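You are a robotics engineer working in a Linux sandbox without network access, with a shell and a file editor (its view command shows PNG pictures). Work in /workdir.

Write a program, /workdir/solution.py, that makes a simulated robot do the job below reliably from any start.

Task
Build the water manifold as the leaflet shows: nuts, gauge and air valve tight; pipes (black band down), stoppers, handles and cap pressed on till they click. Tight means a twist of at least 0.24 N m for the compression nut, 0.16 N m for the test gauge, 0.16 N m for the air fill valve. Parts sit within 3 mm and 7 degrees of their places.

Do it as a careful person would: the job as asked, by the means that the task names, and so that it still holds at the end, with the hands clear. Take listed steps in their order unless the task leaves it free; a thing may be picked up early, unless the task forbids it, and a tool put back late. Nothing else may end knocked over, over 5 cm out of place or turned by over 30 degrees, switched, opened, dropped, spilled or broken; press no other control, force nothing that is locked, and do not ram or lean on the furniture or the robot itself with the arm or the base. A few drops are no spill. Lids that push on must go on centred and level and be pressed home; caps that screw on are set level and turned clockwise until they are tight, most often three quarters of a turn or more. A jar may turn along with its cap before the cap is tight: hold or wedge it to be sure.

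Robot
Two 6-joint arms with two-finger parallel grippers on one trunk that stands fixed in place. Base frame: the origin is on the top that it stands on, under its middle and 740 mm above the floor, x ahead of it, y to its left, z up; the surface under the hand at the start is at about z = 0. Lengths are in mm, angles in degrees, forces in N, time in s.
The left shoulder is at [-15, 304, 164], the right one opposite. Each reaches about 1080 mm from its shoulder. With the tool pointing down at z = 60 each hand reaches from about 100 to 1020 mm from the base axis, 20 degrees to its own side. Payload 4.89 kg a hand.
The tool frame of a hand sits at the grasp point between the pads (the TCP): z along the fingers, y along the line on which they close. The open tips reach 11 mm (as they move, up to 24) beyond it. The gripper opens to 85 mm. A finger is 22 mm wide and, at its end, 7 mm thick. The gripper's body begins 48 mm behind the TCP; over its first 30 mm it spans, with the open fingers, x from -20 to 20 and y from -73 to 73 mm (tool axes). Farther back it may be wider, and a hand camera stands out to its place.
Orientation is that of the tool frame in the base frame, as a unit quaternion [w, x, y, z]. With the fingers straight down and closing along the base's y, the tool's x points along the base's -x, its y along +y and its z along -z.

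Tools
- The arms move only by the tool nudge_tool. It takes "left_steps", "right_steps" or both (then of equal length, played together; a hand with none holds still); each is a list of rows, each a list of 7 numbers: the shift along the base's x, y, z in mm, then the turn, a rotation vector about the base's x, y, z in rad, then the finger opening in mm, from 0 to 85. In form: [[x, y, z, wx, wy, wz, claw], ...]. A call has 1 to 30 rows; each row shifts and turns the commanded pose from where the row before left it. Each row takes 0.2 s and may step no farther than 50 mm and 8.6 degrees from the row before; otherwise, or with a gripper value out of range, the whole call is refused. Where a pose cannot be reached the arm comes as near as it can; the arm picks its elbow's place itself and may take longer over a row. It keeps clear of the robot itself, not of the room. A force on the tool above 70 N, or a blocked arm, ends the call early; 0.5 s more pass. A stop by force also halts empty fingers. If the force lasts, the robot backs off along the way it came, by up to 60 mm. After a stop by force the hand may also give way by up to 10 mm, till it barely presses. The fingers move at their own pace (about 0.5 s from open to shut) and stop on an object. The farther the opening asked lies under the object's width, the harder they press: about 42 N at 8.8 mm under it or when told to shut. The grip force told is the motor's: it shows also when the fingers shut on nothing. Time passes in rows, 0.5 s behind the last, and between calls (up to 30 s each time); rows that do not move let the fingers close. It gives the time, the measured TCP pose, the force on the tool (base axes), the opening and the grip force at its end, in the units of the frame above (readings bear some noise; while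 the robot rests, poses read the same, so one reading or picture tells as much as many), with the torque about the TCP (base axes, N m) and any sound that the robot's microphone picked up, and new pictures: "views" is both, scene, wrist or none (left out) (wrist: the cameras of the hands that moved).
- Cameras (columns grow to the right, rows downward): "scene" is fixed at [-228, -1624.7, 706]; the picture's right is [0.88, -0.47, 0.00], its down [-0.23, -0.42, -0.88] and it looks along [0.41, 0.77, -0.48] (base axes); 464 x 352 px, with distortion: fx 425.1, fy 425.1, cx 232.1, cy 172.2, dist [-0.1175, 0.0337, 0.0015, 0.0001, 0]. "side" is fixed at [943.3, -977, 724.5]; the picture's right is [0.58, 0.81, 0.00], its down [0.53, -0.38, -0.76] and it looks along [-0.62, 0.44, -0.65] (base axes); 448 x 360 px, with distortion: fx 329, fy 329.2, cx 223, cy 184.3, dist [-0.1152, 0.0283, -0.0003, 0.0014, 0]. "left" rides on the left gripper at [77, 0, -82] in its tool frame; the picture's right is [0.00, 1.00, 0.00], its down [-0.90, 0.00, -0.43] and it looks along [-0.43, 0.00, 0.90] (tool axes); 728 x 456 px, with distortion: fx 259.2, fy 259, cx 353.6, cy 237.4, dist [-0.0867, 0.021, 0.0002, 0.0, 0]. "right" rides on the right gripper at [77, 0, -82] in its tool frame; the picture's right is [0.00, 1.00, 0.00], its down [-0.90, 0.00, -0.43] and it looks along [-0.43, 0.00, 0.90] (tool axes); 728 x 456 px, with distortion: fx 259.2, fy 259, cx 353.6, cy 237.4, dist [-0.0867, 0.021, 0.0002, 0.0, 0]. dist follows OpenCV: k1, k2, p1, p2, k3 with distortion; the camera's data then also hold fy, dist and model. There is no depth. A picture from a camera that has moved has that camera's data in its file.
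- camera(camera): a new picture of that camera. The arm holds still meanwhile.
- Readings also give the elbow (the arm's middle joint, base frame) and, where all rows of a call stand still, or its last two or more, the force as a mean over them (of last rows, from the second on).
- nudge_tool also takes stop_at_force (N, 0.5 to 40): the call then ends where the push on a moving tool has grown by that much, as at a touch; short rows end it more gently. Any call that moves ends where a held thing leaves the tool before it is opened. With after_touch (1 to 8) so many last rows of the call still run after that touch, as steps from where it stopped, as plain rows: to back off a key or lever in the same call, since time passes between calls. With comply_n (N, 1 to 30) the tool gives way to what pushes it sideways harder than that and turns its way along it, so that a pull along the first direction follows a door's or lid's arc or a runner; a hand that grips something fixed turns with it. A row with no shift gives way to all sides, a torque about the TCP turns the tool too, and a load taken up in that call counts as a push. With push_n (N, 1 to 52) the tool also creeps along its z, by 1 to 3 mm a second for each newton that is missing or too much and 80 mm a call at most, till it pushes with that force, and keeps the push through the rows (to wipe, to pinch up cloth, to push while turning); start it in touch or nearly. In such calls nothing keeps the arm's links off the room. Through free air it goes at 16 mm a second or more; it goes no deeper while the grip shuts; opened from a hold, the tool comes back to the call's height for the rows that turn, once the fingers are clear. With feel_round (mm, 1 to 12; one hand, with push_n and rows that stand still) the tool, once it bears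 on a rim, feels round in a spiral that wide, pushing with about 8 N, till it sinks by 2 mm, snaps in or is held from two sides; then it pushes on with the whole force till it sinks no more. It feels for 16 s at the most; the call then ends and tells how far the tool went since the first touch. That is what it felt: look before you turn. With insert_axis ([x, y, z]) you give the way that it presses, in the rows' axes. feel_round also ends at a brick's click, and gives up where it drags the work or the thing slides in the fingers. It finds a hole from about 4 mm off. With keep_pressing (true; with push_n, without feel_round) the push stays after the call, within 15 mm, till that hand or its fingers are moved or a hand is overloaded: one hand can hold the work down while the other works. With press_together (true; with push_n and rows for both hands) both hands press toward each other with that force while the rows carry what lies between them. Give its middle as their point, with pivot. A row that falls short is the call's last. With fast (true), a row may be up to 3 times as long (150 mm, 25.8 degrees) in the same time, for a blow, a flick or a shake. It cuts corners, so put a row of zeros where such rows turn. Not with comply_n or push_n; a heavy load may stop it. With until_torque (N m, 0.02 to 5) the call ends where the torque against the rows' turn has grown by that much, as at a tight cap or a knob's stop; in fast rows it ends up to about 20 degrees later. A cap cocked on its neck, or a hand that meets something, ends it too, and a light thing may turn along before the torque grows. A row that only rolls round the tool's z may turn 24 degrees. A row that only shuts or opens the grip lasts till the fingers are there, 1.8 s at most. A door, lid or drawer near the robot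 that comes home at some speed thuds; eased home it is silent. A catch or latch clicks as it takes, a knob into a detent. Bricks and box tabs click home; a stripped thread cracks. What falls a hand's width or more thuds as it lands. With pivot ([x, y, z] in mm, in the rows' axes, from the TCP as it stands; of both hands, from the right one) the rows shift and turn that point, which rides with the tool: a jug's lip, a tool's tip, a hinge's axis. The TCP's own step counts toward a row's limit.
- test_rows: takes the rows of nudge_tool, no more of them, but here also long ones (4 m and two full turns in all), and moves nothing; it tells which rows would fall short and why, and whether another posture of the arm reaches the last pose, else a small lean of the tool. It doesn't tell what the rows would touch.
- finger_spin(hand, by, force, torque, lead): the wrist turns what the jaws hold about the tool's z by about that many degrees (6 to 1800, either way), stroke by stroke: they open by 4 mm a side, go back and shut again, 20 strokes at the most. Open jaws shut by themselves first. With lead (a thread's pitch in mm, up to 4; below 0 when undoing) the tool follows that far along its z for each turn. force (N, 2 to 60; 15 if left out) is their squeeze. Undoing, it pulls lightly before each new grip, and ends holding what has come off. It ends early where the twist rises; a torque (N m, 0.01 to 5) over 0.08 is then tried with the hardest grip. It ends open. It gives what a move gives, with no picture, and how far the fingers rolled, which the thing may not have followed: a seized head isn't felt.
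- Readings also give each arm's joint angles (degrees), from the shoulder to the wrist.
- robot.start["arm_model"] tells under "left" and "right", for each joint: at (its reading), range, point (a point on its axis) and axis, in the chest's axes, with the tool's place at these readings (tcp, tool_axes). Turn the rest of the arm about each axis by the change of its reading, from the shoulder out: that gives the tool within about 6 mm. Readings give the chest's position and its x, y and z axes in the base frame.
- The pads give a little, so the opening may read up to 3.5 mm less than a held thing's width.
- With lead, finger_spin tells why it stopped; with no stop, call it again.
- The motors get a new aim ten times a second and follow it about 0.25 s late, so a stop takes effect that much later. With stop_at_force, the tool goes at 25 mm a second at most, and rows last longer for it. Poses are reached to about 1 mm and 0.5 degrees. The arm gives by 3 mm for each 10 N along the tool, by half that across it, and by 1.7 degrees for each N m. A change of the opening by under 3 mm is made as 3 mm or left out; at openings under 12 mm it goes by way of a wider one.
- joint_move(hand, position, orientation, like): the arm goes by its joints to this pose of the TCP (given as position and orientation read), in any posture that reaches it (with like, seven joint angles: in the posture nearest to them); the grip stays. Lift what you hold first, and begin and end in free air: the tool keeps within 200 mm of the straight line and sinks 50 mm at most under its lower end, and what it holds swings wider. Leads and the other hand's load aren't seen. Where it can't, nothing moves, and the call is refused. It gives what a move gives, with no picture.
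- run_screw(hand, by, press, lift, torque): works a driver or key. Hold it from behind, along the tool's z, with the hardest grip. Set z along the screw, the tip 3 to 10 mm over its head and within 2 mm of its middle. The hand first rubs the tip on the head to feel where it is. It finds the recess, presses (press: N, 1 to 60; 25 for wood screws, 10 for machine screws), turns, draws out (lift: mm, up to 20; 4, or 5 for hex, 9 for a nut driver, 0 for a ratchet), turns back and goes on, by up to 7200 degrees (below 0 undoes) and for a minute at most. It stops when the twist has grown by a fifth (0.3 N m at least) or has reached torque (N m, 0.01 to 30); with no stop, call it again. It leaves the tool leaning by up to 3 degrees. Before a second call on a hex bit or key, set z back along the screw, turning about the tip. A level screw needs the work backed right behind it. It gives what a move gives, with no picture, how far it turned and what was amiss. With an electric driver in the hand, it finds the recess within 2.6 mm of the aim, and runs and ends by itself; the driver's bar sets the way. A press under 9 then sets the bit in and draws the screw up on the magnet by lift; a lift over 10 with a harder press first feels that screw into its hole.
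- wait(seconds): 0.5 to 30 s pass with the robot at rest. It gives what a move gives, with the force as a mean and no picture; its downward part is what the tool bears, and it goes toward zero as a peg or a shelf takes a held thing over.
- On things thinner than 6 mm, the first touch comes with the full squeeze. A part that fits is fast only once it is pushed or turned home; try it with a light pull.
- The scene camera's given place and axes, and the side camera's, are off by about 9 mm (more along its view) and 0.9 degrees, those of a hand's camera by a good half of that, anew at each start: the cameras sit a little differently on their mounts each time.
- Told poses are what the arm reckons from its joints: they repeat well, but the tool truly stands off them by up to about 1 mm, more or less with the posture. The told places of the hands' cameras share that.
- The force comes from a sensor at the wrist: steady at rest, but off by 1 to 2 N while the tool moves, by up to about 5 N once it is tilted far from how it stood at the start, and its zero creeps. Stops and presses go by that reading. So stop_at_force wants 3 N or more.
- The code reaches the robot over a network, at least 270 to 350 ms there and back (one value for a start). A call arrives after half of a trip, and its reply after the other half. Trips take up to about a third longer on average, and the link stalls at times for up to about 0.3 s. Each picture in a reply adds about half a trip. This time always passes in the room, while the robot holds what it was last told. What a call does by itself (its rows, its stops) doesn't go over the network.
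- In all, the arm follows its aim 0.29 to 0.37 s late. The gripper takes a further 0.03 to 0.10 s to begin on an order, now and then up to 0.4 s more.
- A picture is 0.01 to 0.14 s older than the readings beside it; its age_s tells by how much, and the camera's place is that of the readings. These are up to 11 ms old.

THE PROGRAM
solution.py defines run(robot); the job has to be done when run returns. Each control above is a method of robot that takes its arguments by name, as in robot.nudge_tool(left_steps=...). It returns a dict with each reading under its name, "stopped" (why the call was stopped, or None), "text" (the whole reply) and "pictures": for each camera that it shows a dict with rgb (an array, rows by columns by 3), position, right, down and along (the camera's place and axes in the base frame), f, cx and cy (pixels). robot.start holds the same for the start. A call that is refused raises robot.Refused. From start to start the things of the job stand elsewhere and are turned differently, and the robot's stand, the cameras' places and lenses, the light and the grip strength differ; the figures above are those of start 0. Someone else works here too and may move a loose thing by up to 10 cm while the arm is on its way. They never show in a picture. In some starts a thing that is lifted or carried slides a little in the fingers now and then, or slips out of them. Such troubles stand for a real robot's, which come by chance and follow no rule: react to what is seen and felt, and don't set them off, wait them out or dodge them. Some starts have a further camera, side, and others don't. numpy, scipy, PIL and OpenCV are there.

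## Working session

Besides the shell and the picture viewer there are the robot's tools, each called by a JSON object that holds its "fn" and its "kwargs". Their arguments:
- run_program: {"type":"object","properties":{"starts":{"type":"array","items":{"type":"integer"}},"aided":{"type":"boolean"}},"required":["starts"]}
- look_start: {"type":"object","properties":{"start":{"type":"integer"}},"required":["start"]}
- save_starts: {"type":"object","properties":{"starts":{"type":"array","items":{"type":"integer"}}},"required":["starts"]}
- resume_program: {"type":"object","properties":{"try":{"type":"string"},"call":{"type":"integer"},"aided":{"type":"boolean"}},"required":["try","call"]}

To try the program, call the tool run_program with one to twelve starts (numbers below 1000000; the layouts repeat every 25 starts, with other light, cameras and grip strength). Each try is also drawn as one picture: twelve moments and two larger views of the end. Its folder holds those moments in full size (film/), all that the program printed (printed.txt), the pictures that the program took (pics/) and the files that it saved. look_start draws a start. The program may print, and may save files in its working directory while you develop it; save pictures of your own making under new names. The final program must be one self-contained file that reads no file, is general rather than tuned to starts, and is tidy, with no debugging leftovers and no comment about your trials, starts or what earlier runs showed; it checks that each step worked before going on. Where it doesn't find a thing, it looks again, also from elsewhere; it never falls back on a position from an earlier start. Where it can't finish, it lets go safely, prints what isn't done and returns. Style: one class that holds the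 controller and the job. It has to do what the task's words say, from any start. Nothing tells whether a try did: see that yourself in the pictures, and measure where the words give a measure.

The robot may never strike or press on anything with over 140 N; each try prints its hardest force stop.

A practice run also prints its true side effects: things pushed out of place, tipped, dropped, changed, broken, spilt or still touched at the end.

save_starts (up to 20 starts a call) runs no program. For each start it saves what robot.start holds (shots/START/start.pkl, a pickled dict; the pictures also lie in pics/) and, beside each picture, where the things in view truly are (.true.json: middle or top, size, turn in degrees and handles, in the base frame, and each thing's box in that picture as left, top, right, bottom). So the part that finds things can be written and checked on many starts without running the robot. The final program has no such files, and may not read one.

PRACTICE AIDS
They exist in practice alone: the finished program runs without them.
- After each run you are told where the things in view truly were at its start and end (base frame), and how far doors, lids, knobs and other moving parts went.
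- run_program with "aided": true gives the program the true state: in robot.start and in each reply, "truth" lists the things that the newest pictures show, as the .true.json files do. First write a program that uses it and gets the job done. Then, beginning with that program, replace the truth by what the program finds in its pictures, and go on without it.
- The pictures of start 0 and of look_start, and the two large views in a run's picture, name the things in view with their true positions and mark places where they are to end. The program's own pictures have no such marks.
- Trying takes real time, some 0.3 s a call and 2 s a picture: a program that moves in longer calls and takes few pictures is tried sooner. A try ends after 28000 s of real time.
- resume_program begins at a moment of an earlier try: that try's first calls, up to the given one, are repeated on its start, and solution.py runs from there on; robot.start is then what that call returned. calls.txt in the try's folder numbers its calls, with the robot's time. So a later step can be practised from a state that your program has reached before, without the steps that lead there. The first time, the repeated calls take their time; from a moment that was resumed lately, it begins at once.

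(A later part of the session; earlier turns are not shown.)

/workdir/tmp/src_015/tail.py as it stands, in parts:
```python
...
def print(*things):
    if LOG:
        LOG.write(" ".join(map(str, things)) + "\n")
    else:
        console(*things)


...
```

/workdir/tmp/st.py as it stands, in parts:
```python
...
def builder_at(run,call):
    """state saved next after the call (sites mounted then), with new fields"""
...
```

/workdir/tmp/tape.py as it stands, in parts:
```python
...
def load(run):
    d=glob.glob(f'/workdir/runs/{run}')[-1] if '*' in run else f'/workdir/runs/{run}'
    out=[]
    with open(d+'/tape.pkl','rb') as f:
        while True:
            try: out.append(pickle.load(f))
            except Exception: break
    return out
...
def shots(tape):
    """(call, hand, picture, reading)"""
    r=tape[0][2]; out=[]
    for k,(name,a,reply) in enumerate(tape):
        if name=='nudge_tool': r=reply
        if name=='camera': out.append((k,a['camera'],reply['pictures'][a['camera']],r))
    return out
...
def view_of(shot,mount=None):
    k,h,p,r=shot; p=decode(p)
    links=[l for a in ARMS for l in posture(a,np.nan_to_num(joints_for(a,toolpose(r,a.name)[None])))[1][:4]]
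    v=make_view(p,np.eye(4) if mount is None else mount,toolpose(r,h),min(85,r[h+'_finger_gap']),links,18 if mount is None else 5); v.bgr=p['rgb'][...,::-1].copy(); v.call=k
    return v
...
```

```bash
cd /workdir; sed -n 1,460p src/p1.py
```

```text
"""Builds the water manifold.

The hand cameras find the manifold, the pipe rack, the easel and the loose parts by fitting
solid models to the pictures. A planner chooses for each part a hand, a grasp and a free way
to its place, and force, height, finger gap and the click tell whether the step has worked.
Lengths are in mm, angles in degrees unless a name says otherwise; poses are 4 x 4 matrices.
"""
import heapq
from collections import Counter
from functools import lru_cache
from itertools import product
from types import SimpleNamespace as Record

import cv2
import numpy as np
from numpy.linalg import inv, norm
from scipy.ndimage import binary_fill_holes, binary_opening, distance_transform_edt
from scipy.optimize import least_squares
from scipy.spatial import ConvexHull
from scipy.spatial.transform import Rotation

# ---------------------------------------------------------------- geometry

UP = np.array([0.0, 0.0, 1.0])


def turn(axis, degrees):
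    return Rotation.from_euler(axis, degrees, degrees=True).as_matrix()


def pose(place=(0, 0, 0), yaw=0.0, attitude=np.eye(3)):
    frame = np.eye(4)
    frame[:3, :3] = turn("z", yaw) @ attitude
    frame[:3, 3] = place
    return frame


def twist(values):
    """The pose given by a shift and a rotation vector in degrees."""
    return pose(values[:3], 0, Rotation.from_rotvec(np.radians(values[3:])).as_matrix())


def apply(frame, points):
    return np.asarray(points, float) @ frame[:3, :3].T + frame[:3, 3]


def shifted(frames, by):
    frames = np.array(frames)
    frames[..., :3, 3] += by
    return frames


def backed(frames, distance):
    """Tool poses drawn back along the fingers."""
    return shifted(frames, -distance * frames[..., :3, 2])


def spun(frame, centre, angles):
    """Copies of a pose, turned by each angle about the upright through centre."""
    return np.array([pose(centre, angle) for angle in angles]) @ shifted(frame, -np.asarray(centre))


def down(tilt):
    """Attitude of a tool that points down; a positive tilt brings its camera above it."""
    return np.diag([-1.0, 1.0, -1.0]) @ turn("y", tilt)


def heading(vector):
    return np.degrees(np.arctan2(vector[1], vector[0]))


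# ---------------------------------------------------------------- solid models

def circle(radius, corners=32, phase=0.0):
    angles = np.radians(phase + np.arange(corners) * 360 / corners)
    return radius * np.c_[np.cos(angles), np.sin(angles)]


def layers(*sections):
    """The corners of a convex solid, from its outlines at several heights."""
    return np.vstack([np.c_[outline, np.full(len(outline), z)] for outline, z in sections])


def cylinder(radius, foot, top, at=(0, 0)):
    return layers((circle(radius) + at, foot), (circle(radius) + at, top))


def box(x0, x1, y0, y1, z0, z1, chamfer=0.0):
    if chamfer:
        inset = chamfer * np.repeat(1 - np.eye(3), 2, axis=1) * np.tile([1, -1], 3)
        return np.vstack([box(*limits) for limits in [x0, x1, y0, y1, z0, z1] + inset])
    return np.array([[x, y, z] for x in (x0, x1) for y in (y0, y1) for z in (z0, z1)], float)


def shape(solids, covers=()):
    """Edges and faces of a union of convex solids; covers only hide what lies behind them."""
    edges, planes, skins = [], [], []
    for index, corners in enumerate([*solids, *covers]):
        hull = ConvexHull(corners)
        planes.append(np.unique(hull.equations.round(5), axis=0))
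        face, side = np.nonzero(hull.neighbors > np.arange(len(hull.neighbors))[:, None])
        normals = hull.equations[face, :3], hull.equations[hull.neighbors[face, side], :3]
        ends = [corners[hull.simplices[face, (side + k) % 3]] for k in (1, 2)]
        found = np.stack([*ends, *normals], 1)[np.sum(normals[0] * normals[1], 1) < 0.9999]
        long = [np.linspace(a, b, int(norm(b - a) / 20) + 2) for a, b, _, _ in found if norm(b - a) > 30]
        skins.append(np.vstack([corners, *long]))
        if index < len(solids):
            edges.append(found)
    start, end, left, right = np.concatenate(edges).transpose(1, 0, 2)
    return Record(solids=list(solids), planes=planes, skins=skins, start=start, end=end,
                  left=left, right=right, sharp=np.sum(left * right, 1) < 0.93)


def block(frame, x0, x1, y0, y1, z0, z1, rounding=0.0):
    """An obstacle: a box in the given frame, grown sideways by rounding (so also a cylinder)."""
    centre = frame @ pose([(x0 + x1) / 2, (y0 + y1) / 2, (z0 + z1) / 2])
    half = np.array([x1 - x0, y1 - y0, z1 - z0]) / 2
    extent = abs(centre[:3, :3]) @ (half + [rounding, rounding, 0])
    return Record(frame=centre, half=half, rounding=rounding, extent=extent)


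def post(frame, radius, foot, top, at=(0, 0)):
    return block(frame, at[0], at[0], at[1], at[1], foot, top, radius)


# The manifold's x runs along its bar from the air valve to the gauge; its valves point to -y.
BAR_Y, VALVE_Y, AIR_X, GAUGE_X = 12.5, -32.5, -130, 135
BOARD_BOX = (-170, 170, -57.5, 57.5, 0, 18.2)
OUTLETS = {"red": -65, "white": 0, "blue": 65}


def manifold_solids():
    solids = [box(*BOARD_BOX), box(-152, 152, -3.5, 28.5, 18.2, 51, 3),
              cylinder(6.35, 51, 63, (AIR_X, BAR_Y)), cylinder(6.35, 51, 62, (GAUGE_X, BAR_Y))]
    for x in OUTLETS.values():
        at = (x, BAR_Y)
        solids += [cylinder(11.5, 51, 68, at), box(x - 12, x + 12, -43.4, -3.5, 18.2, 45.2, 2.8),
                   np.vstack([cylinder(5.25, 68, 82, at), cylinder(3.7, 82, 84, at)]),
                   np.vstack([box(x - 4.75, x + 4.75, -34.85, -30.15, 45.2, 56.7),
                              box(x - 4.75, x + 4.75, -33.65, -31.35, 56.7, 58.2)])]
    for x in (-100, 100):
        solids += [box(x - 6, x + 6, -5, 30, 18.2, 52.7), box(x - 6, x + 6, -19.3, 44.3, 18.2, 20)]
    return solids


def manifold_blocks(frame):
    blocks = [block(frame, -170, 170, -57.5, 57.5, 0, 20), block(frame, -153, 153, -4, 29, 0, 52),
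              block(frame, -166, 166, 1, 24, 0, 46),
              post(frame, 6.5, 0, 63, (AIR_X, BAR_Y)), post(frame, 6.5, 0, 63, (GAUGE_X, BAR_Y))]
    for x in OUTLETS.values():
        blocks += [post(frame, 11.5, 0, 68, (x, BAR_Y)), post(frame, 5.5, 0, 84, (x, BAR_Y)),
                   block(frame, x - 12, x + 12, -44, 0, 0, 46), block(frame, x - 5, x + 5, -35, -30, 0, 58)]
    return blocks


def handle_solids():
    hub = [(-5.5, 0), (5.5, 0), (5.5, 15.2), (-5.5, 15.2)]
    wing = np.array([(5.5, 0), (12, 0), (21, 5), (21, 19.3), (5.5, 15.2)])
    return [np.array([[x, y, z] for x, z in outline for y in (-7, 7)], float)
            for outline in (hub, wing, wing * [-1, 1])]


MANIFOLD = shape(manifold_solids())
LABEL, END_PLUGS = [box(-161, -95, -48, -19, 18, 19)], [box(-165, 165, 2, 23, 24, 45)]
RACK_BOXES = [(-75, 75, -20, 80, 0, 8), (-75, 75, 40, 80, 8, 26)]
RACK_PEGS, RACK_TOP = (-50, 0, 50), 8
RACK = shape([box(*limits) for limits in RACK_BOXES])
RACK_HOLES = [cylinder(9, 26, 26.5, (x, 60)) for x in RACK_PEGS]
EASEL_LEAN = pose(attitude=turn("y", 30))
EASEL = shape([apply(EASEL_LEAN, box(-2, 10, -225, 225, 0, 310)), box(0, 170, -225, 225, 0, 2)])

# Each part stands on its origin with z up, as it is mounted.
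#   tones: its colours     radius, height: its bulk     side: height of its axis when it lies
#   width: what the fingers close on, least and most     opening: the gap that passes over it
#   standing: height of the fingertips over its foot     lying: their place along its axis
KINDS = {
    "pipe": Record(model=shape([cylinder(7.5, 0, 90), cylinder(5.7, 90, 90.1)]),
                   tones=tuple(OUTLETS), radius=7.5, height=90, side=7.5,
                   width=(15, 15), opening=35, standing=21, lying=36),
    "ring": Record(model=shape([cylinder(10.7, 0, 9.4), cylinder(8.9, -0.1, 9.5)]),
                   tones=("copper",), radius=10.7, height=9.4, side=10.3,
                   width=(20, 21.5), opening=34, standing=2, lying=5),
    "nut": Record(model=shape([cylinder(16.7, 0, 21.7), cylinder(8.9, 21.7, 21.8)]),
                  tones=("brass", "copper"), radius=17, height=21.7, side=15.7,
                  width=(31.3, 34), opening=47, standing=6, lying=14),
    "stopper": Record(model=shape([layers((circle(3.5), 0), (circle(5), 1.5), (circle(5), 14)),
                                   cylinder(10.1, 14, 27)]),
                      tones=("black",), radius=10.3, height=27, side=10.1,
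                      width=(20, 21.5), opening=34, standing=15, lying=20.5),
    "handle": Record(model=shape(handle_solids()),
                     tones=tuple(OUTLETS), radius=21, height=19.3, side=7,
                     width=(42, 42), opening=55, standing=10, lying=14),
    "valve": Record(model=shape([layers((circle(13.3, 6, 30), 0), (circle(13.3, 6, 30), 16.8)),
                                 layers((circle(10), 16.8), (circle(3.1), 20)), cylinder(3.1, 20, 41.3)]),
                    tones=("brass", "copper"), radius=13.4, height=41.3, side=11.7,
                    width=(23.2, 27), opening=40, standing=4, lying=14),
    "cap": Record(model=shape([cylinder(7.5, 0, 14.2)]),
                  tones=("brass",), radius=7.5, height=14.2, side=7.5,
                  width=(14, 15.5), opening=29, standing=4, lying=11),
    "gauge": Record(model=shape([cylinder(12.5, 0, 21.5), cylinder(25.4, 21.5, 37.5),
                                 cylinder(25.9, 37.5, 43.3), cylinder(23.1, 43.3, 43.4)]),
                    tones=("white", "black"), radius=26, height=43.4, side=25.9,
                    width=(49.5, 52), opening=68, standing=25, lying=33),
}
RESTS = {"pipe": ("lying", "standing"), "ring": ("standing", "lying"),
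         "stopper": ("lying", "inverted"), "valve": ("lying", "standing"),
         "handle": ("lying", "standing", "inverted")}
ENDS_ALIKE = ("pipe", "ring", "nut", "cap")


def rests(kind):
    """The ways in which a kind of part rests, the usual one first."""
    return RESTS.get(kind, ("standing", "lying", "inverted"))


def resting(kind, rest, x, y, yaw):
    """The pose of a part that rests on the table with its middle over x, y."""
    spec = KINDS[kind]
    if rest == "lying":
        return pose([x, y, spec.side], yaw, turn("x", 90)) @ pose([0, 0, -spec.height / 2])
    if rest == "inverted":
        return pose([x, y, spec.height], yaw, turn("x", 180))
    return pose([x, y, 0], yaw)


def rest_of(frame):
    return ("inverted", "lying", "standing")[int(np.round(frame[2, 2])) + 1]


def upended(kind, frame):
    return frame @ pose(KINDS[kind].height * UP, 0, turn("y", 180))


def make_part(kind, tone, frame, score=1.3, racked=False):
    """score tells how well the part fitted the picture, range from how far that was taken.

    A part is sure once it is known how it lies, and examined if pictures from several sides tell that.
    A stray leans on something, lies on something, or is otherwise out of reach of the usual grasps."""
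    return Record(kind=kind, tone=tone, pose=frame, score=score, range=300.0,
                  racked=racked, sure=racked, examined=False, stray=False, home=False)


def revise(part, found):
    """Takes over a better sighting; a part whose ends look alike stays the way round that it was."""
    agreement = part.pose[:3, 2] @ found.pose[:3, 2] * (part.kind == found.kind)
    if found.kind in ENDS_ALIKE and agreement < -0.7:
        found.pose, agreement = upended(found.kind, found.pose), -agreement
    vars(part).update(vars(found), sure=part.sure and agreement > 0.7)


def doubt(part):
    return part.range * (1.6 - part.score) ** 2


def middle(part):
    return apply(part.pose, [0, 0, KINDS[part.kind].height / 2])


def corners_of(kind, frame):
    return apply(frame, np.vstack(KINDS[kind].model.solids))


def part_blocks(kind, frame):
    if kind == "handle":
        return [block(frame, -21, 21, -7, 7, 0, 19.3)]
    if kind == "valve":
        return [post(frame, 13.4, 0, 19), post(frame, 3.5, 0, 41.3)]
    return [post(frame, KINDS[kind].radius, 0, KINDS[kind].height)]


# ---------------------------------------------------------------- the gripper

def tip(gap):
    """How far the fingertips reach beyond the TCP."""
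    return np.sqrt(57.15 ** 2 - (gap / 2 - 6.5) ** 2) - 32.5


def finger_boxes(gap):
    """(frame, limits) of the pads and links of both fingers, in tool axes."""
    end, face = tip(gap), gap / 2
    swing = np.array([0, face - 6.5, end + 32.5])
    inner_root, outer_root = np.array([0, 12.7, -76.5]), np.array([0, 30.6, -83])
    knuckle = outer_root + turn("x", 41.2 - np.degrees(np.arcsin(swing[1] / 57.15))) @ [0, 31.5, -4.1]

    def link(a, b, half_width, radius):
        frame = pose(a, 0, turn("x", np.degrees(np.arctan2(a[1] - b[1], b[2] - a[2]))))
        return frame, (-half_width, half_width, -radius, radius, -0.7 * radius, norm(b - a) + 0.7 * radius)

    boxes = [(pose(), (-11, 11, face, face + 6.5, end - 37.5, end)),
             (pose(), (-8, 8, face + 6.5, face + 12.5, end - 42, end - 8)),
             link(inner_root + swing, outer_root + swing, 13.5, 7),
             link(outer_root + swing, knuckle, 13.5, 8), link(inner_root, inner_root + swing, 19.5, 6)]
    return [(pose(yaw=yaw) @ frame, limits) for yaw in (0, 180) for frame, limits in boxes]


PALM_BOXES = [(pose(), (-20, 20, -42, 42, -75, -48)), (pose(), (-32, 32, -42, 42, -101, -75))]
CAMERA_BOXES = [(pose(), (62, 98, -17, 17, -119, -82)), (pose(), (36, 64, -9, 9, -128, -108)),
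                (pose(), (-56, -33, -17, 17, -124, -84))]


@lru_cache(maxsize=None)
def hand_spheres(gap):
    """Rows of x, y, z and radius that cover the gripper; the pads' have no radius."""
    spheres = [[0, 0, z, 39] for z in (-125, -150, -175, -200)]
    for index, (frame, limits) in enumerate(finger_boxes(gap) + PALM_BOXES + CAMERA_BOXES):
        step, radius = (8, 0) if index in (0, 5) else (14, 1)
        low, high = np.reshape(limits, (3, 2)).T
        axes = [np.linspace(a, b, int(np.ceil((b - a) / step)) + 1) for a, b in zip(low, high)]
        grid = np.stack(np.meshgrid(*axes), -1).reshape(-1, 3)
        skin = apply(frame, grid[((grid == low) | (grid == high)).any(1)])
        spheres.extend(np.c_[skin, np.full(len(skin), radius)])
    return np.array(spheres)


def load_spheres(kind, hold):
    """Spheres that cover a part held at the pose hold, in tool axes."""
    spec = KINDS[kind]
    if kind == "handle":
        centres, radius = np.array([[x, 0, z] for x in (-16, -5, 5, 16) for z in (5, 14)]), 8
    else:
        radius = spec.radius
        inset = min(radius, spec.height) / 2
        centres = np.linspace(inset * UP, (spec.height - inset) * UP, int(spec.height / radius) + 1)
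    return np.c_[apply(hold, centres), np.full(len(centres), radius + 1)]


# ---------------------------------------------------------------- pictures

def make_view(picture, mount, tool, gap, links, slack):
    """A picture with its camera, the mat in it, and the area that the robot itself hides."""
    left, _, right = np.linalg.svd(np.array([picture[key] for key in ("right", "down", "along")]).T)
    told = pose(picture["position"], 0, left @ right)
    rgb = picture["rgb"].astype(np.float32)
    view = Record(told=told, eye=told @ mount, tool=tool, gap=gap, links=links, size=rgb.shape[:2],
                  lens=np.array([[picture["f"], 0, picture["cx"]],
                                 [0, picture.get("fy", picture["f"]), picture["cy"]], [0, 0, 1]]),
                  distortion=np.array(picture.get("dist", np.zeros(5)), float),
                  image=cv2.GaussianBlur(np.log(rgb + 25), (0, 0), 0.6))
    red, green, blue = np.log(cv2.GaussianBlur(rgb, (0, 0), 0.7) + 12).transpose(2, 0, 1)
    hue = np.dstack([red - green, blue - green])
    greenish = hue[::3, ::3][(abs(hue[::3, ::3, 1] + 0.36) < 0.24) & (green[::3, ::3] > 4)]
    mat_hue = np.array([-0.08, -0.35])
    if len(greenish) > 100:
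        mat_hue = np.median(greenish[greenish[:, 0] <= np.percentile(greenish[:, 0], 20)], 0)
        for _ in range(3):
            mat_hue = np.median(greenish[norm(greenish - mat_hue, axis=1) < 0.1], 0)
    hue -= mat_hue.astype(np.float32)
    off_hue = norm(hue / np.float32([0.15, 0.2]), axis=2)
    weight = ((off_hue < 0.7) & (red < np.log(242 + 12))).astype(np.float32) + 1e-4
    light = green - cv2.GaussianBlur(green * weight, (0, 0), 7) / cv2.GaussianBlur(weight, (0, 0), 7)
    view.tone = np.dstack([hue, light])
    view.mat = (np.hypot(off_hue, light / 0.55) < 1) & (red < np.log(242 + 12))
    mask_robot(view, slack)
    return view


def mask_robot(view, slack):
    ball = layers(*[(circle(np.sqrt(1 - z * z), 10), z) for z in (-0.95, -0.6, 0, 0.6, 0.95)])
    (centres,), radii = beads(view.links)
    ahead = apply(inv(view.eye), centres)[:, 2] > radii
    solids = [centre + radius * ball for centre, radius in zip(centres[ahead], radii[ahead])]
    solids += [apply(view.tool @ frame, box(*limits)) for frame, limits in finger_boxes(view.gap) + PALM_BOXES]
    view.robot = grown(silhouette(view, solids, pose()), slack)


def grown(mask, pixels):
    disc = cv2.getStructuringElement(cv2.MORPH_ELLIPSE, (2 * pixels + 1, 2 * pixels + 1))
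    return cv2.dilate(mask.astype(np.uint8), disc) > 0


def project(view, points):
    """Pixels of points; those behind the camera fall far outside the picture."""
    local = (points - view.eye[:3, 3]) @ view.eye[:3, :3]
    flat = local[..., :2] / np.maximum(local[..., 2:], 1e-3)
    flat /= np.maximum(norm(flat, axis=-1, keepdims=True) / 3, 1)
    x, y = flat[..., 0], flat[..., 1]
    k1, k2, p1, p2, k3 = view.distortion
    r2 = x * x + y * y
    scale = 1 + r2 * (k1 + r2 * (k2 + r2 * k3))
    bent = np.stack([x * scale + 2 * p1 * x * y + p2 * (r2 + 2 * x * x),
                     y * scale + p1 * (r2 + 2 * y * y) + 2 * p2 * x * y], -1)
    return bent * view.lens.diagonal()[:2] + view.lens[:2, 2]


def on_level(view, pixel, height):
    """The point at this height that a pixel shows."""
    flat = cv2.undistortPoints(np.array([[pixel]], float), view.lens, view.distortion).ravel()
    ray = view.eye[:3, :3] @ [*flat, 1]
    return view.eye[:3, 3] + ray * (height - view.eye[2, 3]) / min(ray[2], -1e-3)


def sample(view, layer, pixels, margin=2):
    """The layer's values at the pixels, and which of them the picture shows."""
    size = np.array(view.size[::-1])
    u, v = np.moveaxis(np.clip(pixels.round(), 0, size - 1).astype(int), -1, 0)
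    inside = ((pixels > margin) & (pixels < size - 1 - margin)).all(-1)
    return layer[v, u], inside & ~view.robot[v, u]


def silhouette(view, solids, frame, corner=(0, 0), size=None):
    mask = np.zeros(size or view.size, np.uint8)
    for corners in solids:
        pixels = (project(view, apply(frame, corners)) - corner) * 16
        cv2.fillConvexPoly(mask, cv2.convexHull(pixels.round().astype(np.int32)), 255, cv2.LINE_8, 4)
    return mask > 0


def visible_edges(model, eye, step):
    """Points on the outlines and sharp edges that are seen from eye, with their directions."""
    sight = eye - model.start
    left, right = np.sum(model.left * sight, 1) > 0, np.sum(model.right * sight, 1) > 0
    shown = (left ^ right) | (model.sharp & left)
    along = (model.end - model.start)[shown]
    lengths = norm(along, axis=1)
    reach = np.cumsum(lengths)
    stations = np.arange(step / 2, reach[-1], step)
    edge = np.searchsorted(reach, stations)
    directions = along[edge] / lengths[edge, None]
    points = model.end[shown][edge] - directions * (reach[edge] - stations)[:, None]
    seen = np.ones(len(points), bool)
    for planes in model.planes:
        rate = (eye - points) @ planes[:, :3].T
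        rate[abs(rate) < 1e-9] = 1e-9
        cut = -(points @ planes[:, :3].T + planes[:, 3] + 0.05) / rate
        seen &= np.where(rate < 0, cut, 0).max(1).clip(0) >= np.where(rate > 0, cut, 1).min(1)
    return points[seen], directions[seen]


def nearest_edges(view, pixels, normals, width):
    """How far along each normal the picture has an edge, and how clear that edge is."""
    offsets = np.arange(-width - 1, width + 1.01, 0.5)
    profile = 0
    for side in (-1, 0, 1):
        spots = pixels[:, None] + normals[:, None] * offsets[:, None] + side * normals[:, None, ::-1] * [1, -1]
        profile += cv2.remap(view.image, spots.astype(np.float32), None, cv2.INTER_LINEAR) / 3
    slope = norm(profile[:, 2:] - profile[:, :-2], axis=2)
    before, here, after, offsets = slope[:, :-2], slope[:, 1:-1], slope[:, 2:], offsets[2:-2]
    merit = ((here >= after) & (here > before)) * np.sqrt(here) * np.exp(-(offsets / width) ** 2)
    best = np.arange(len(pixels)), merit.argmax(1)
    before, here, after, found = before[best], here[best], after[best], merit[best] > 0
    between = 0.25 * (before - after) / np.minimum(before - 2 * here + after, -1e-6)
    return offsets[best[1]] + between * found, np.clip((here - 0.04) / 0.16, 0, 1) * found


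def fit(views, model, place, spread, widths, step, start=None):
    """Fits the values from which place(values, view) makes the model's pose.

    The values are expected within spread of zero. Returns them with the share of the model's
    edges that the pictures confirm."""
    values = np.zeros(len(spread)) if start is None else start
    stiffness, quality = 1 / np.square(spread), 0.0
    for width in widths:
        matches, weights = [], []
        for view in views:
            frame = place(values, view)
            points, directions = visible_edges(model, apply(inv(frame), view.eye[:3, 3]), step)
            pixels = project(view, apply(frame, points))
            seen = sample(view, view.mat, pixels, 6)[1]
            if seen.sum() < 5:
                continue
```

```bash
cd /workdir; sed -n 460,907p src/p1.py
```

```text
                continue
            points, pixels = points[seen], pixels[seen]
            normals = (project(view, apply(frame, points + 0.1 * directions[seen])) - pixels)[:, ::-1] * [1, -1]
            normals /= norm(normals, axis=1, keepdims=True) + 1e-9
            offsets, clearness = nearest_edges(view, pixels, normals, width)
            matches.append((view, points, normals, pixels + normals * offsets[:, None]))
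            weights.append(clearness)
        if not matches:
            return values, 0.0

        def misses(trial):
            return np.concatenate([np.sum((project(view, apply(place(trial, view), points)) - found) * normals, 1)
                                   for view, points, normals, found in matches])

        weights, miss, change = np.concatenate(weights), misses(values), np.zeros(len(values))
        slopes = np.array([misses(values + unit / 100) - miss for unit in np.eye(len(values))]).T * 100
        for _ in range(5):
            trust = weights / (1 + ((miss + slopes @ change) / (0.3 * width)) ** 2)
            change = -np.linalg.solve(slopes.T @ (slopes * trust[:, None]) + np.diag(stiffness),
                                      slopes.T @ (trust * miss) + stiffness * values)
        values = values + change
        quality = np.mean(weights * (abs(miss + slopes @ change) < 0.8))
    return values, quality


def slid(frame, values, centre=None):
    """A pose shifted by x and y, turned by an angle about centre, and perhaps raised."""
    centre = frame[:3, 3] if centre is None else centre
    return shifted(spun(frame, centre, values[2:3])[0], [values[0], values[1], sum(values[3:])])


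def fit_on_table(views, model, frame, spread, widths, step, centre=None):
    values, quality = fit(views, model, lambda trial, view: slid(frame, trial, centre), spread, widths, step)
    return slid(frame, values[:3], centre), quality


def tone_names(tones):
    """The names of the colours of pixels, given by their hue and light beside the mat's."""
    warm, cool, light = np.moveaxis(tones - [0.12, 0.17, 0], -1, 0)
    sector = np.searchsorted([-140, -65, -28, 55], heading([warm, cool]))
    return np.where(np.hypot(warm, cool) < 0.17, np.where(light > -0.05, "white", "black"),
                    np.array(["blue", "brass", "copper", "red", "blue"])[sector])


def tone_of(tones):
    return str(tone_names(tones.mean(0)))


def recognise(view, blob, unknown, corner):
    """The part that fits a patch of the picture best, or None.

    blob and unknown are masks of a window with its top left at corner."""
    window = np.s_[corner[1]:corner[1] + blob.shape[0], corner[0]:corner[0] + blob.shape[1]]
    tone = tone_of(view.tone[window][blob & ~view.mat[window]])
    centre = np.argwhere(blob).mean(0)[::-1] + corner

    def overlap(kind, frame):
        drawn = silhouette(view, KINDS[kind].model.solids, frame, corner, blob.shape)
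        shown = drawn & ~unknown
        if shown.sum() <= 0.7 * drawn.sum():
            return 0.0, centre
        return (shown & blob).sum() / (shown | blob).sum(), np.argwhere(shown).mean(0)[::-1] + corner

    guesses = []
    for kind, spec in KINDS.items():
        for rest in rests(kind) if tone in spec.tones else ():
            if rest == "inverted" and (kind in ENDS_ALIKE or (kind, tone) == ("gauge", "white")):
                continue
            level = spec.side if rest == "lying" else spec.height / 2
            spot = on_level(view, centre, level)
            for yaw in range(0, 360, 15) if rest == "lying" or kind == "handle" else (0,):
                frame = resting(kind, rest, *spot[:2], yaw)
                share, drawn_centre = overlap(kind, frame)
                if share < 0.08:
                    break
                frame = shifted(frame, spot - on_level(view, drawn_centre, level))
                guesses.append((overlap(kind, frame)[0] + 0.04 * (rest == rests(kind)[0]), kind, frame))
    guesses.sort(key=lambda guess: -guess[0])
    tried, fits = [], [(0.0, None)]
    for share, kind, frame in guesses:
        if share < max(0.6, guesses[0][0] - 0.15) or len(tried) == 5:
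            break
        if any(kind == other and np.trace(frame[:3, :3].T @ turned) > 2.6 for other, turned in tried):
            continue
        tried.append((kind, frame[:3, :3]))
        part = make_part(kind, tone, frame)
        part.range = norm(middle(part) - view.eye[:3, 3])
        part.pose, quality = fit_on_table([view], KINDS[kind].model, frame, (3, 3, 10),
                                          (3, 2, 1.5, 1.2), part.range / 250, middle(part))
        share = overlap(kind, part.pose)[0]
        part.score = share + 0.5 * quality
        if share > 0.66 and quality > 0.3 and part.score > 0.93:
            fits.append((part.score + part.range / 2500 * (rest_of(frame) == rests(kind)[0]), part))
    return max(fits, key=lambda found: found[0])[1]


def find_parts(view, unknown, around):
    """The parts that lie on the mat outside the unknown area, within reach of around."""
    count, labels, stats, centres = cv2.connectedComponentsWithStats((~view.mat & ~unknown).astype(np.uint8))
    parts = []
    for label in range(1, count):
        left, top, width, height, area = stats[label]
        spot = on_level(view, centres[label], 10)
        distance = norm(spot - view.eye[:3, 3])
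        pixel = distance / view.lens[0, 0]
        cut = min(left, top, view.size[1] - left - width, view.size[0] - top - height) < 2
        if cut or distance > 620 or norm(spot[:2] - around[:2]) > 640 or not 70 < area * pixel ** 2 < 12000:
            continue
        pad = max(width, height) // 3 + 4
        corner = np.maximum([left - pad, top - pad], 0)
        window = np.s_[corner[1]:top + height + pad, corner[0]:left + width + pad]
        blob = binary_fill_holes(labels[window] == label)
        runs_on = (unknown & ~view.mat)[window][grown(blob, 1) & ~blob].mean() > 0.15
        part = not runs_on and recognise(view, blob, unknown[window], corner)
        if part:
            parts.append(part)
    return parts


# ---------------------------------------------------------------- parts in any pose

def patches(view, mask):
    """The labels of a mask's patches, with the place of each, its distance and its area in square mm."""
    _, labels, stats, centres = cv2.connectedComponentsWithStats(mask.astype(np.uint8))
    places = np.array([on_level(view, centre, 12) for centre in np.nan_to_num(centres)])
    distances = norm(places - view.eye[:3, 3], axis=1)
    return labels, places, distances, stats[:, cv2.CC_STAT_AREA] * (distances / view.lens[0, 0]) ** 2


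def colour_clues(view, kind, tones, hidden, boards):
    """1 where a patch outside the hidden area may be such a part, -1 on mat and wood, else 0."""
    dark = ("black" in tones) & (view.tone[..., 2] < -0.5)
    if {"white", "black"} & set(tones):
        tones = ("white", "black")
    wood = np.min([norm(view.tone[..., :2] - hue, axis=2) for hue in ([0.33, -0.08], [0.43, -0.18])], 0) < 0.11
    ground = (view.mat | wood & grown(board_heights(view, boards) > 0, 4)) & ~dark
    coloured = (np.isin(tone_names(view.tone), tones) | dark) & ~ground
    if kind == "ring":
        coloured = binary_fill_holes(coloured)
    coloured = binary_opening(coloured & ~hidden, np.ones((3, 3)))
    labels, _, _, areas = patches(view, coloured)
    coloured &= areas[labels] < 4 * KINDS[kind].radius * KINDS[kind].height + 2500
    return (coloured - 1.0 * ~grown(coloured | ~ground, 1)).astype(np.float32)


def coloured_places(view, clues, kind):
    """Places of the patches that are near and large enough to be a part of this kind."""
    _, places, distances, areas = patches(view, clues > 0)
    return places[1:][((distances < 520) & (areas > 0.4 * KINDS[kind].radius * KINDS[kind].height))[1:]]


def buried(points, boards):
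    """Which points lie in the table or in one of the boards."""
    inside = points[..., 2] < -2
    for board in boards:
        inside |= (abs(apply(inv(board.frame), points)) < board.half - 2).all(-1)
    return inside


def board_heights(view, boards):
    """The height of the board that each pixel shows; it may hide what lies lower."""
    return np.max([(board.frame[2, 3] + board.half[2])
                   * silhouette(view, [box(-1, 1, -1, 1, -1, 1) * board.half], board.frame) for board in boards], 0)


def covering_poses(views, clues, kind, place, boards, chance):
    """Poses near a place in which a part covers much of its colour in all pictures, found by a random climb."""
    centre = KINDS[kind].height / 2 * UP
    skin = np.vstack(KINDS[kind].model.skins)
    skin = 0.85 * (chance.permutation(skin)[:90] - centre)
    blurred = [np.dstack([cv2.GaussianBlur(layer, (0, 0), 1.2), board_heights(view, boards)])
               for view, layer in zip(views, clues)]

    def shown(view, layer, points):
        values, seen = sample(view, layer, project(view, points))
        return values[..., 0] * (seen & ((values[..., 0] > 0) | (values[..., 1] < points[..., 2] + 1)))

    def merits(places, turns, greed):
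        """greed is the weight that is given to a large outline."""
        offsets = skin @ np.swapaxes(turns, -1, -2)
        points, total = places[..., None, :] + offsets, 0
        sunk = buried(points, boards)
        for view, layer in zip(views, blurred):
            sight = (place - view.eye[:3, 3]) / norm(place - view.eye[:3, 3])
            across = offsets @ np.linalg.svd(sight[None])[2][1:].T
            across -= across.mean(-2, keepdims=True)
            area = np.linalg.det(np.swapaxes(across, -1, -2) @ across) ** (greed / 2)
            total += area * (shown(view, layer, points) - 2 * sunk).mean(-1)
        return total

    places = place * [1, 1, 0] + chance.uniform([-55, -55, 3], [55, 55, 90], (100000, 3))
    votes = sum(shown(view, layer, places) for view, layer in zip(views, blurred)) - 9 * buried(places, boards)
    places = chance.choice(places[np.argsort(-votes)[:int(KINDS[kind].height * 6)]], 2500)
    turns = Rotation.random(len(places), chance).as_matrix()
    best = np.concatenate([np.argsort(-merits(places, turns, greed))[:16] for greed in (0, 1)])
    places, turns = places[best], turns[best]
    for spread in np.geomspace(1, 0.06, 16):
        steps = chance.normal(0, spread, (32, 20, 6)) * np.linspace(0, 1, 20)[:, None] ** 0.5
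        places = places[:, None] + steps[..., :3] * (3 + KINDS[kind].height / 12)
        swings = Rotation.from_rotvec(0.5 * steps[..., 3:].reshape(-1, 3)).as_matrix()
        turns = swings.reshape(32, 20, 3, 3) @ turns[:, None]
        best = np.arange(32), merits(places, turns, np.linspace(0, 1, 32)[:, None]).argmax(1)
        places, turns = places[best], turns[best]
    return [pose(spot - attitude @ centre, 0, attitude) for spot, attitude in zip(places, turns)]


def locate(views, clues, kind, place, boards, chance):
    """The part of this kind that the pictures show near a place, resting on the mat or not; or None."""
    spec, centre = KINDS[kind], pose(KINDS[kind].height / 2 * UP)
    screens = [board_heights(view, boards) * (layer < 1) for view, layer in zip(views, clues)]

    def cover(frame):
        gain = area = 0
        for view, layer, screen in zip(views, clues, screens):
            drawn = silhouette(view, spec.model.solids, frame)
            shown = drawn & ~view.robot & (screen < (frame @ centre)[2, 3])
            gain += layer[shown].sum() - (layer[grown(drawn, 3) & ~drawn] > 0).sum()
            area += (shown.sum() + (drawn & ~view.robot).sum()) / 2
        return gain / max(area, 100)

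    tried, fits, widths = [], [(0.0, None)], (4, 3, 2, 1.5, 1.2)
    for guess in sorted(covering_poses(views, clues, kind, place, boards, chance), key=cover, reverse=True):
        axis = guess[:3, 2]
        if len(tried) == 5 or any(max(axis @ other, -axis @ other * (kind in ENDS_ALIKE)) > 0.9 for other in tried):
            continue
        tried.append(axis)
        middle_frame = guess @ centre
        values, quality = fit(views, spec.model, lambda trial, _: middle_frame @ twist(trial) @ inv(centre),
                              (2, 2, 2, 8, 8, 8), widths, 1.2)
        options = [(True, middle_frame @ twist(values) @ inv(centre), quality)]
        for rest in rests(kind) if middle_frame[2, 3] < max(spec.side, spec.height / 2) + 6 else ():
            yaw = heading(axis) + 90 if rest == "lying" else heading(guess[:, 0])
            frame = resting(kind, rest, *middle_frame[:2, 3], yaw)
            frame, quality = fit_on_table(views, spec.model, frame, (3, 3, 15), widths, 1.2, middle_frame[:3, 3])
            options.append((False, frame, quality))
        for stray, frame, quality in options:
            share = cover(frame)
            sunk = buried(corners_of(kind, frame), boards).mean() > 0.1
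            if min(share, quality) > 0.27 and share + quality > 1.05 and not sunk:
                part = make_part(kind, None, frame, 0.7 * share + 0.7 * quality)
                part.stray = stray
                fits.append((part.score - 0.07 * stray, part))
    return max(fits, key=lambda found: found[0])[1]


def upside_down(views, part):
    """Whether the foot is at the other end of a pipe, told by its band, or of a nut or cap, by their bore."""
    def shade(outline, z):
        pixels = project(view, apply(frame, layers((outline, z))))
        return np.median(cv2.remap(view.image, pixels[None].astype(np.float32), None, cv2.INTER_LINEAR).mean(2))

    evidence = 0.6 * part.pose[2, 2] * (part.kind == "pipe")
    for view in views:
        for sign, frame in ((1, part.pose), (-1, upended(part.kind, part.pose))):
            eye = apply(inv(frame), view.eye[:3, 3])
            facing = -eye[2] / norm(eye)
            if part.kind == "pipe":
                flank = circle(7.5)[circle(1) @ eye[:2] > 0.6 * norm(eye[:2])]
                shades = np.array([shade(flank, z) for z in np.arange(12, 27, 0.5)])
                evidence += sign * (np.minimum(shades[:-10], shades[10:]) - shades[5:-5]).max()
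            elif facing > 0.25:
                rim, bore = (14.8, 11) if part.kind == "nut" else (5.5, 1.5)
                evidence += sign * facing * (shade(circle(rim), 0) - shade(circle(bore), 0) - 0.17)
    return evidence < 0


# ---------------------------------------------------------------- the table from above

CELL = 5.0
TABLE = np.stack(np.meshgrid(np.arange(-250, 900, CELL), np.arange(-1300, 1000, CELL), [0.0],
                             indexing="ij"), -1)[:, :, 0]


def cells_of(points):
    cells = np.clip((points[..., :2] - TABLE[0, 0, :2]) / CELL + 0.5, 0, np.array(TABLE.shape[:2]) - 1)
    return tuple(np.moveaxis(cells.astype(int), -1, 0))


def from_above(view, layer, height=0.0):
    """A layer of the picture as a map of the table at a height, and where it is seen."""
    points = TABLE + height * UP
    values, seen = sample(view, layer, project(view, points))
    seen &= norm(points - view.eye[:3, 3], axis=2) < 900
    return values & seen, seen


def best_matches(layer, rectangles, yaws, count):
    """(score, pose) where a pattern of (x0, x1, y0, y1, weight) rectangles agrees with a map."""
    offsets = np.stack(np.meshgrid(*[np.arange(-48, 49) * CELL] * 2, indexing="ij"), -1)
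    scores, matches = [], []
    for yaw in yaws:
        x, y = np.moveaxis(offsets @ turn("z", yaw)[:2, :2], -1, 0)
        pattern = sum(weight * ((x >= x0) & (x <= x1) & (y >= y0) & (y <= y1))
                      for x0, x1, y0, y1, weight in rectangles).astype(np.float32)
        scores.append(cv2.filter2D(layer.astype(np.float32), -1, pattern / abs(pattern).sum(),
                                   borderType=cv2.BORDER_CONSTANT))
    scores = np.array(scores)
    for _ in range(count):
        k, i, j = np.unravel_index(scores.argmax(), scores.shape)
        matches.append((scores[k, i, j], pose(TABLE[i, j], yaws[k])))
        scores[:, max(i - 4, 0):i + 5, max(j - 4, 0):j + 5] = -1
    return matches


def bare_share(view, solids, frame):
    """How much of the place where these solids should be seen shows the bare mat."""
    inner = ~grown(~silhouette(view, solids, frame), 1) & ~view.robot
    return (inner & view.mat).sum() / max(inner.sum(), 30)


def find_board(views, model, taken=False):
    """(quality, pose) of the best fit of a model on a wooden board, off the part of the map that is taken."""
    (x0, y0, _), (x1, y1, _) = model.solids[0].min(0), model.solids[0].max(0)
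    votes = 0
    for view in views:
        wood = from_above(view, ~view.mat & (view.tone[..., 1] < 0.08), 15)[0]
        votes = votes + 1.0 * wood - from_above(view, view.mat, 15)[0]
    pattern = [(x0 - 20, x1 + 20, y0 - 20, y1 + 20, -1.5), (x0, x1, y0, y1, 2.5)]
    fits = [(0.0, None)]
    for score, frame in best_matches(np.where(taken, 0, np.sign(votes)), pattern, range(0, 180, 5), 4):
        shown = [sample(view, view.mat, project(view, apply(frame, model.skins[0])))[1].mean() for view in views]
        guesses = spun(frame, apply(frame, [(x0 + x1) / 2, (y0 + y1) / 2, 0]), (0, 180))
        for k in np.argsort(shown)[-3:]:
            for guess in guesses if score > 0.45 and shown[k] > 0.7 else ():
                found, quality = fit_on_table([views[k]], model, guess, (8, 8, 4, 4), (8, 6, 4, 3, 2, 1.5), 5)
                fits.append((quality - 2 * bare_share(views[k], model.solids[:1], found), found))
    return max(fits, key=lambda found: found[0])


def settle(view, model, frame):
    """(quality, pose) of the best fit of a model that is within about 15 mm of frame."""
    fits = [fit_on_table([view], model, shifted(frame, [x, y, 0]), (6, 6, 3, 4), (8, 6, 4, 3, 2, 1.5), 6)[::-1]
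            for x in (-10, 0, 10) for y in (-10, 0, 10)]
    return max(fits, key=lambda found: found[0])


def find_easel(bare, seen, behind):
    """(score, pose) of the foot of the easel that stands behind a place, facing the robot."""
    near = (abs(TABLE[..., 1] - behind[1]) < 420) & (TABLE[..., 0] > behind[0] + 100)
    pattern = [(-25, 60, -240, 240, -1), (0, 60, -210, 210, 1), (0, 30, -210, 210, 1)]
    return best_matches((seen - 2.0 * bare) * near, pattern, np.arange(-24, 25, 1.5), 1)[0]


# ---------------------------------------------------------------- the arms

JOINT_RANGE = np.array([[-165, -90, 12, -60, 15, -170], [165, 107, 157, 222, 165, 170]])


def arm_geometry(start, name):
    """Link lengths from the robot's arm model; the left arm is the right one mirrored."""
    model, chest = start["arm_model"][name], np.array(start["chest position"])
    points, axes = np.array(model["point"]) + chest, np.array(model["axis"])
    side = np.sign(-points[0, 1])
    lateral = axes[1] * side
    return Record(name=name, base=points[0], mirror=np.array([1, side, 1]),
                  upper=norm(np.cross(points[3] - points[1], lateral)),
                  fore=norm(np.cross(points[4] - points[3], lateral)),
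                  offset=(points[5] - points[0]) @ lateral,
                  wrist=(points[5] - points[6]) @ axes[5] * side,
                  hand=(model["tcp"] + chest - points[5]) @ np.array(model["tool_axes"])[2])


def dot(a, b):
    return np.sum(a * b, -1)


def joints_for(arm, tools):
    """The six joint angles for each tool pose, with the elbow up; NaN where there are none."""
    x, z = tools[..., :3, 0] * arm.mirror, tools[..., :3, 2] * arm.mirror
    wrist = (tools[..., :3, 3] - arm.base) * arm.mirror - arm.hand * z
    with np.errstate(invalid="ignore", divide="ignore"):
        pan = np.arctan2(wrist[..., 1], wrist[..., 0]) - np.arcsin(arm.offset / norm(wrist[..., :2], axis=-1))
        outward = np.stack([np.cos(pan), np.sin(pan), 0 * pan], -1)
        lateral = np.cross(UP, outward)
        link = np.cross(z, lateral)
        link /= norm(link, axis=-1, keepdims=True)
        out, rise = dot(wrist - arm.wrist * link, outward), wrist[..., 2] - arm.wrist * link[..., 2]
        elbow = np.arccos((out ** 2 + rise ** 2 - arm.upper ** 2 - arm.fore ** 2) / (2 * arm.upper * arm.fore))
        lift = np.arctan2(out, rise) - np.arctan2(arm.fore * np.sin(elbow), arm.upper + arm.fore * np.cos(elbow))
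        return np.degrees(np.stack([pan, lift, elbow, lift + elbow + np.arctan2(link[..., 2], dot(link, outward)),
                                    np.arccos(dot(z, lateral)),
                                    np.arctan2(dot(np.cross(x, link), z), -dot(link, x))], -1))


def posture(arm, joints):
    """Tool poses for rows of joint angles, and (from, to, radius) capsules.

    These cover the links from the shoulder to the hand and, the last two, the shoulder's housing."""
    pan, lift, elbow, bend, swing, roll = np.radians(joints).T[..., None]
    outward = np.hstack([np.cos(pan), np.sin(pan), 0 * pan])
    lateral = np.cross(UP, outward)

    def way(angle):
        return outward * np.sin(angle) + UP * np.cos(angle)

    link = way(lift + elbow - bend + np.pi / 2)
    z = lateral * np.cos(swing) + np.cross(lateral, link) * np.sin(swing)
    x = (-link * np.cos(roll) - np.cross(z, link) * np.sin(roll)) * arm.mirror
    crook = arm.upper * way(lift)
    end = crook + arm.fore * way(lift + elbow)
    knob = end + arm.offset * lateral
    wrist = knob + arm.wrist * link
    rim = 180 * lateral - 50 * UP
    links = [(0 * lateral, 150 * lateral, 62), (138 * lateral, crook + 138 * lateral, 50),
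             (crook + 150 * lateral, crook, 58), (crook, end, 57),
             (end - 15 * lateral, knob, 46), (knob - 25 * link, wrist, 46), (wrist - 25 * z, wrist + 70 * z, 46),
             (125 * lateral, 138 * lateral, 66), (rim - 35 * outward, rim + 35 * outward, 22)]
    tools = np.tile(np.eye(4), (len(joints), 1, 1))
    tools[:, :3] = np.stack([x, np.cross(z * arm.mirror, x), z * arm.mirror,
                             arm.base + (wrist + arm.hand * z) * arm.mirror], -1)
    return tools, [(arm.base + a * arm.mirror, arm.base + b * arm.mirror, radius) for a, b, radius in links]


def beads(links):
    """Spheres along capsules: centres for each posture, and radii."""
    centres, radii = [], []
    for a, b, radius in links:
        for share in np.linspace(0, 1, int(norm(b[0] - a[0]) / 30) + 2):
            centres.append(a + share * (b - a))
            radii.append(radius)
    return np.stack(centres, 1), np.array(radii)


def capsule_distance(centres, radii, a, b, radius):
    """For each posture, the least distance of its spheres from a capsule."""
    a, along = np.reshape(a, (-1, 1, 3)), np.reshape(np.subtract(b, a), (-1, 1, 3))
    share = np.clip(dot(centres - a, along) / dot(along, along), 0, 1)
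    return (norm(centres - a - share[..., None] * along, axis=-1) - radii).min(1) - radius


FAR = 30.0


def block_distance(centres, radii, blocks):
    """For each posture, the least distance of its spheres from the blocks, up to FAR."""
    least = np.full(len(centres), FAR)
    low, high = (centres - radii[:, None]).min(1) - FAR, (centres + radii[:, None]).max(1) + FAR
    for item in blocks:
        centre = item.frame[:3, 3]
        near = np.flatnonzero(((low < centre + item.extent) & (high > centre - item.extent)).all(1))
        posture_of, sphere = np.nonzero(centres[near, :, 2] - radii < centre[2] + item.extent[2] + FAR)
        if len(sphere):
            beyond = abs((centres[near[posture_of], sphere] - centre) @ item.frame[:3, :3]) - item.half
            side = norm(beyond[:, :2].clip(0), axis=1) + beyond[:, :2].max(1).clip(None, 0) - item.rounding
            top = beyond[:, 2]
            distance = np.hypot(side.clip(0), top.clip(0)) + np.maximum(side, top).clip(None, 0)
            np.minimum.at(least, near[posture_of], distance - radii[sphere])
    return least
```

```bash
cd /workdir/tmp; cat > m1.py <<'E'
from st import *
ims=[]
for run,calls in (('015_start304',(380,)),('015_start321',()),('015_start307',(461,))):
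    T=load(run); S=shots(T)
    if not calls:
        L=open(f'/workdir/runs/{run}/log.txt').read().split('\n')
        i=[k for k,l in enumerate(L) if l.startswith('< measure = False')][0]
        print('\n'.join(l[:200] for l in L[i-8:i+3]))
        c=[int(re.match(r'\s+#(\d+)',l).group(1)) for l in L[:i] if re.match(r'\s+#(\d+)',l)][-1]
        calls=([s[0] for s in S if s[0]>=c][0],)
    for c in calls:
        s=[s for s in S if s[0]>=c][0]; print(run,s[0])
        b=builder_at(run,c)
        v=view_of(s,[a for a in b.arms if a.name==s[1]][0].mount)
        im=v.bgr.copy(); m=v.bgr.copy(); m[v.mat]=(0,200,0); m[v.robot]=m[v.robot]//2+np.array([100,0,100],np.uint8)
        ims.append(np.hstack([im,m]))
cv2.imwrite('a.png',np.vstack(ims))
E
OMP_NUM_THREADS=1 python3 m1.py
```

```text
015_start304 380
> best_plan(blue stopper)
< best_plan = plan right direct=True cost=8.1 w=(20, 21.5) black stopper lying [140. 130.] dir -40 r300 s1.30 tool [149.7 122.0 28.2] yaw -220 tilt -35 cpu 1.0
> take(plan right direct=True cost=8.1 w=(20, 21.5) black stopper lying [140. 130.] dir -40 r300 s1.30 tool [149.7 122.0 28.2] yaw -220 tilt -35)
   #360 t908 r 5r g34  -> [176.6 99.7 76.9] yaw -219 tilt -35 gap 33.9 F [1.0, 0.4, 1.6] Tz 0.11
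> measure(black stopper lying [140. 130.] dir -40 r300 s1.30)
   #361 picture
> track(view, view, [248.9 -32.2 0.0 yaw -1.5])
< track = None cpu 1.0
< measure = False cpu 1.3
  measured black stopper lying [140. 130.] dir -40 r300 s1.30
< take = False cpu 1.3
015_start321 361
015_start307 461
```

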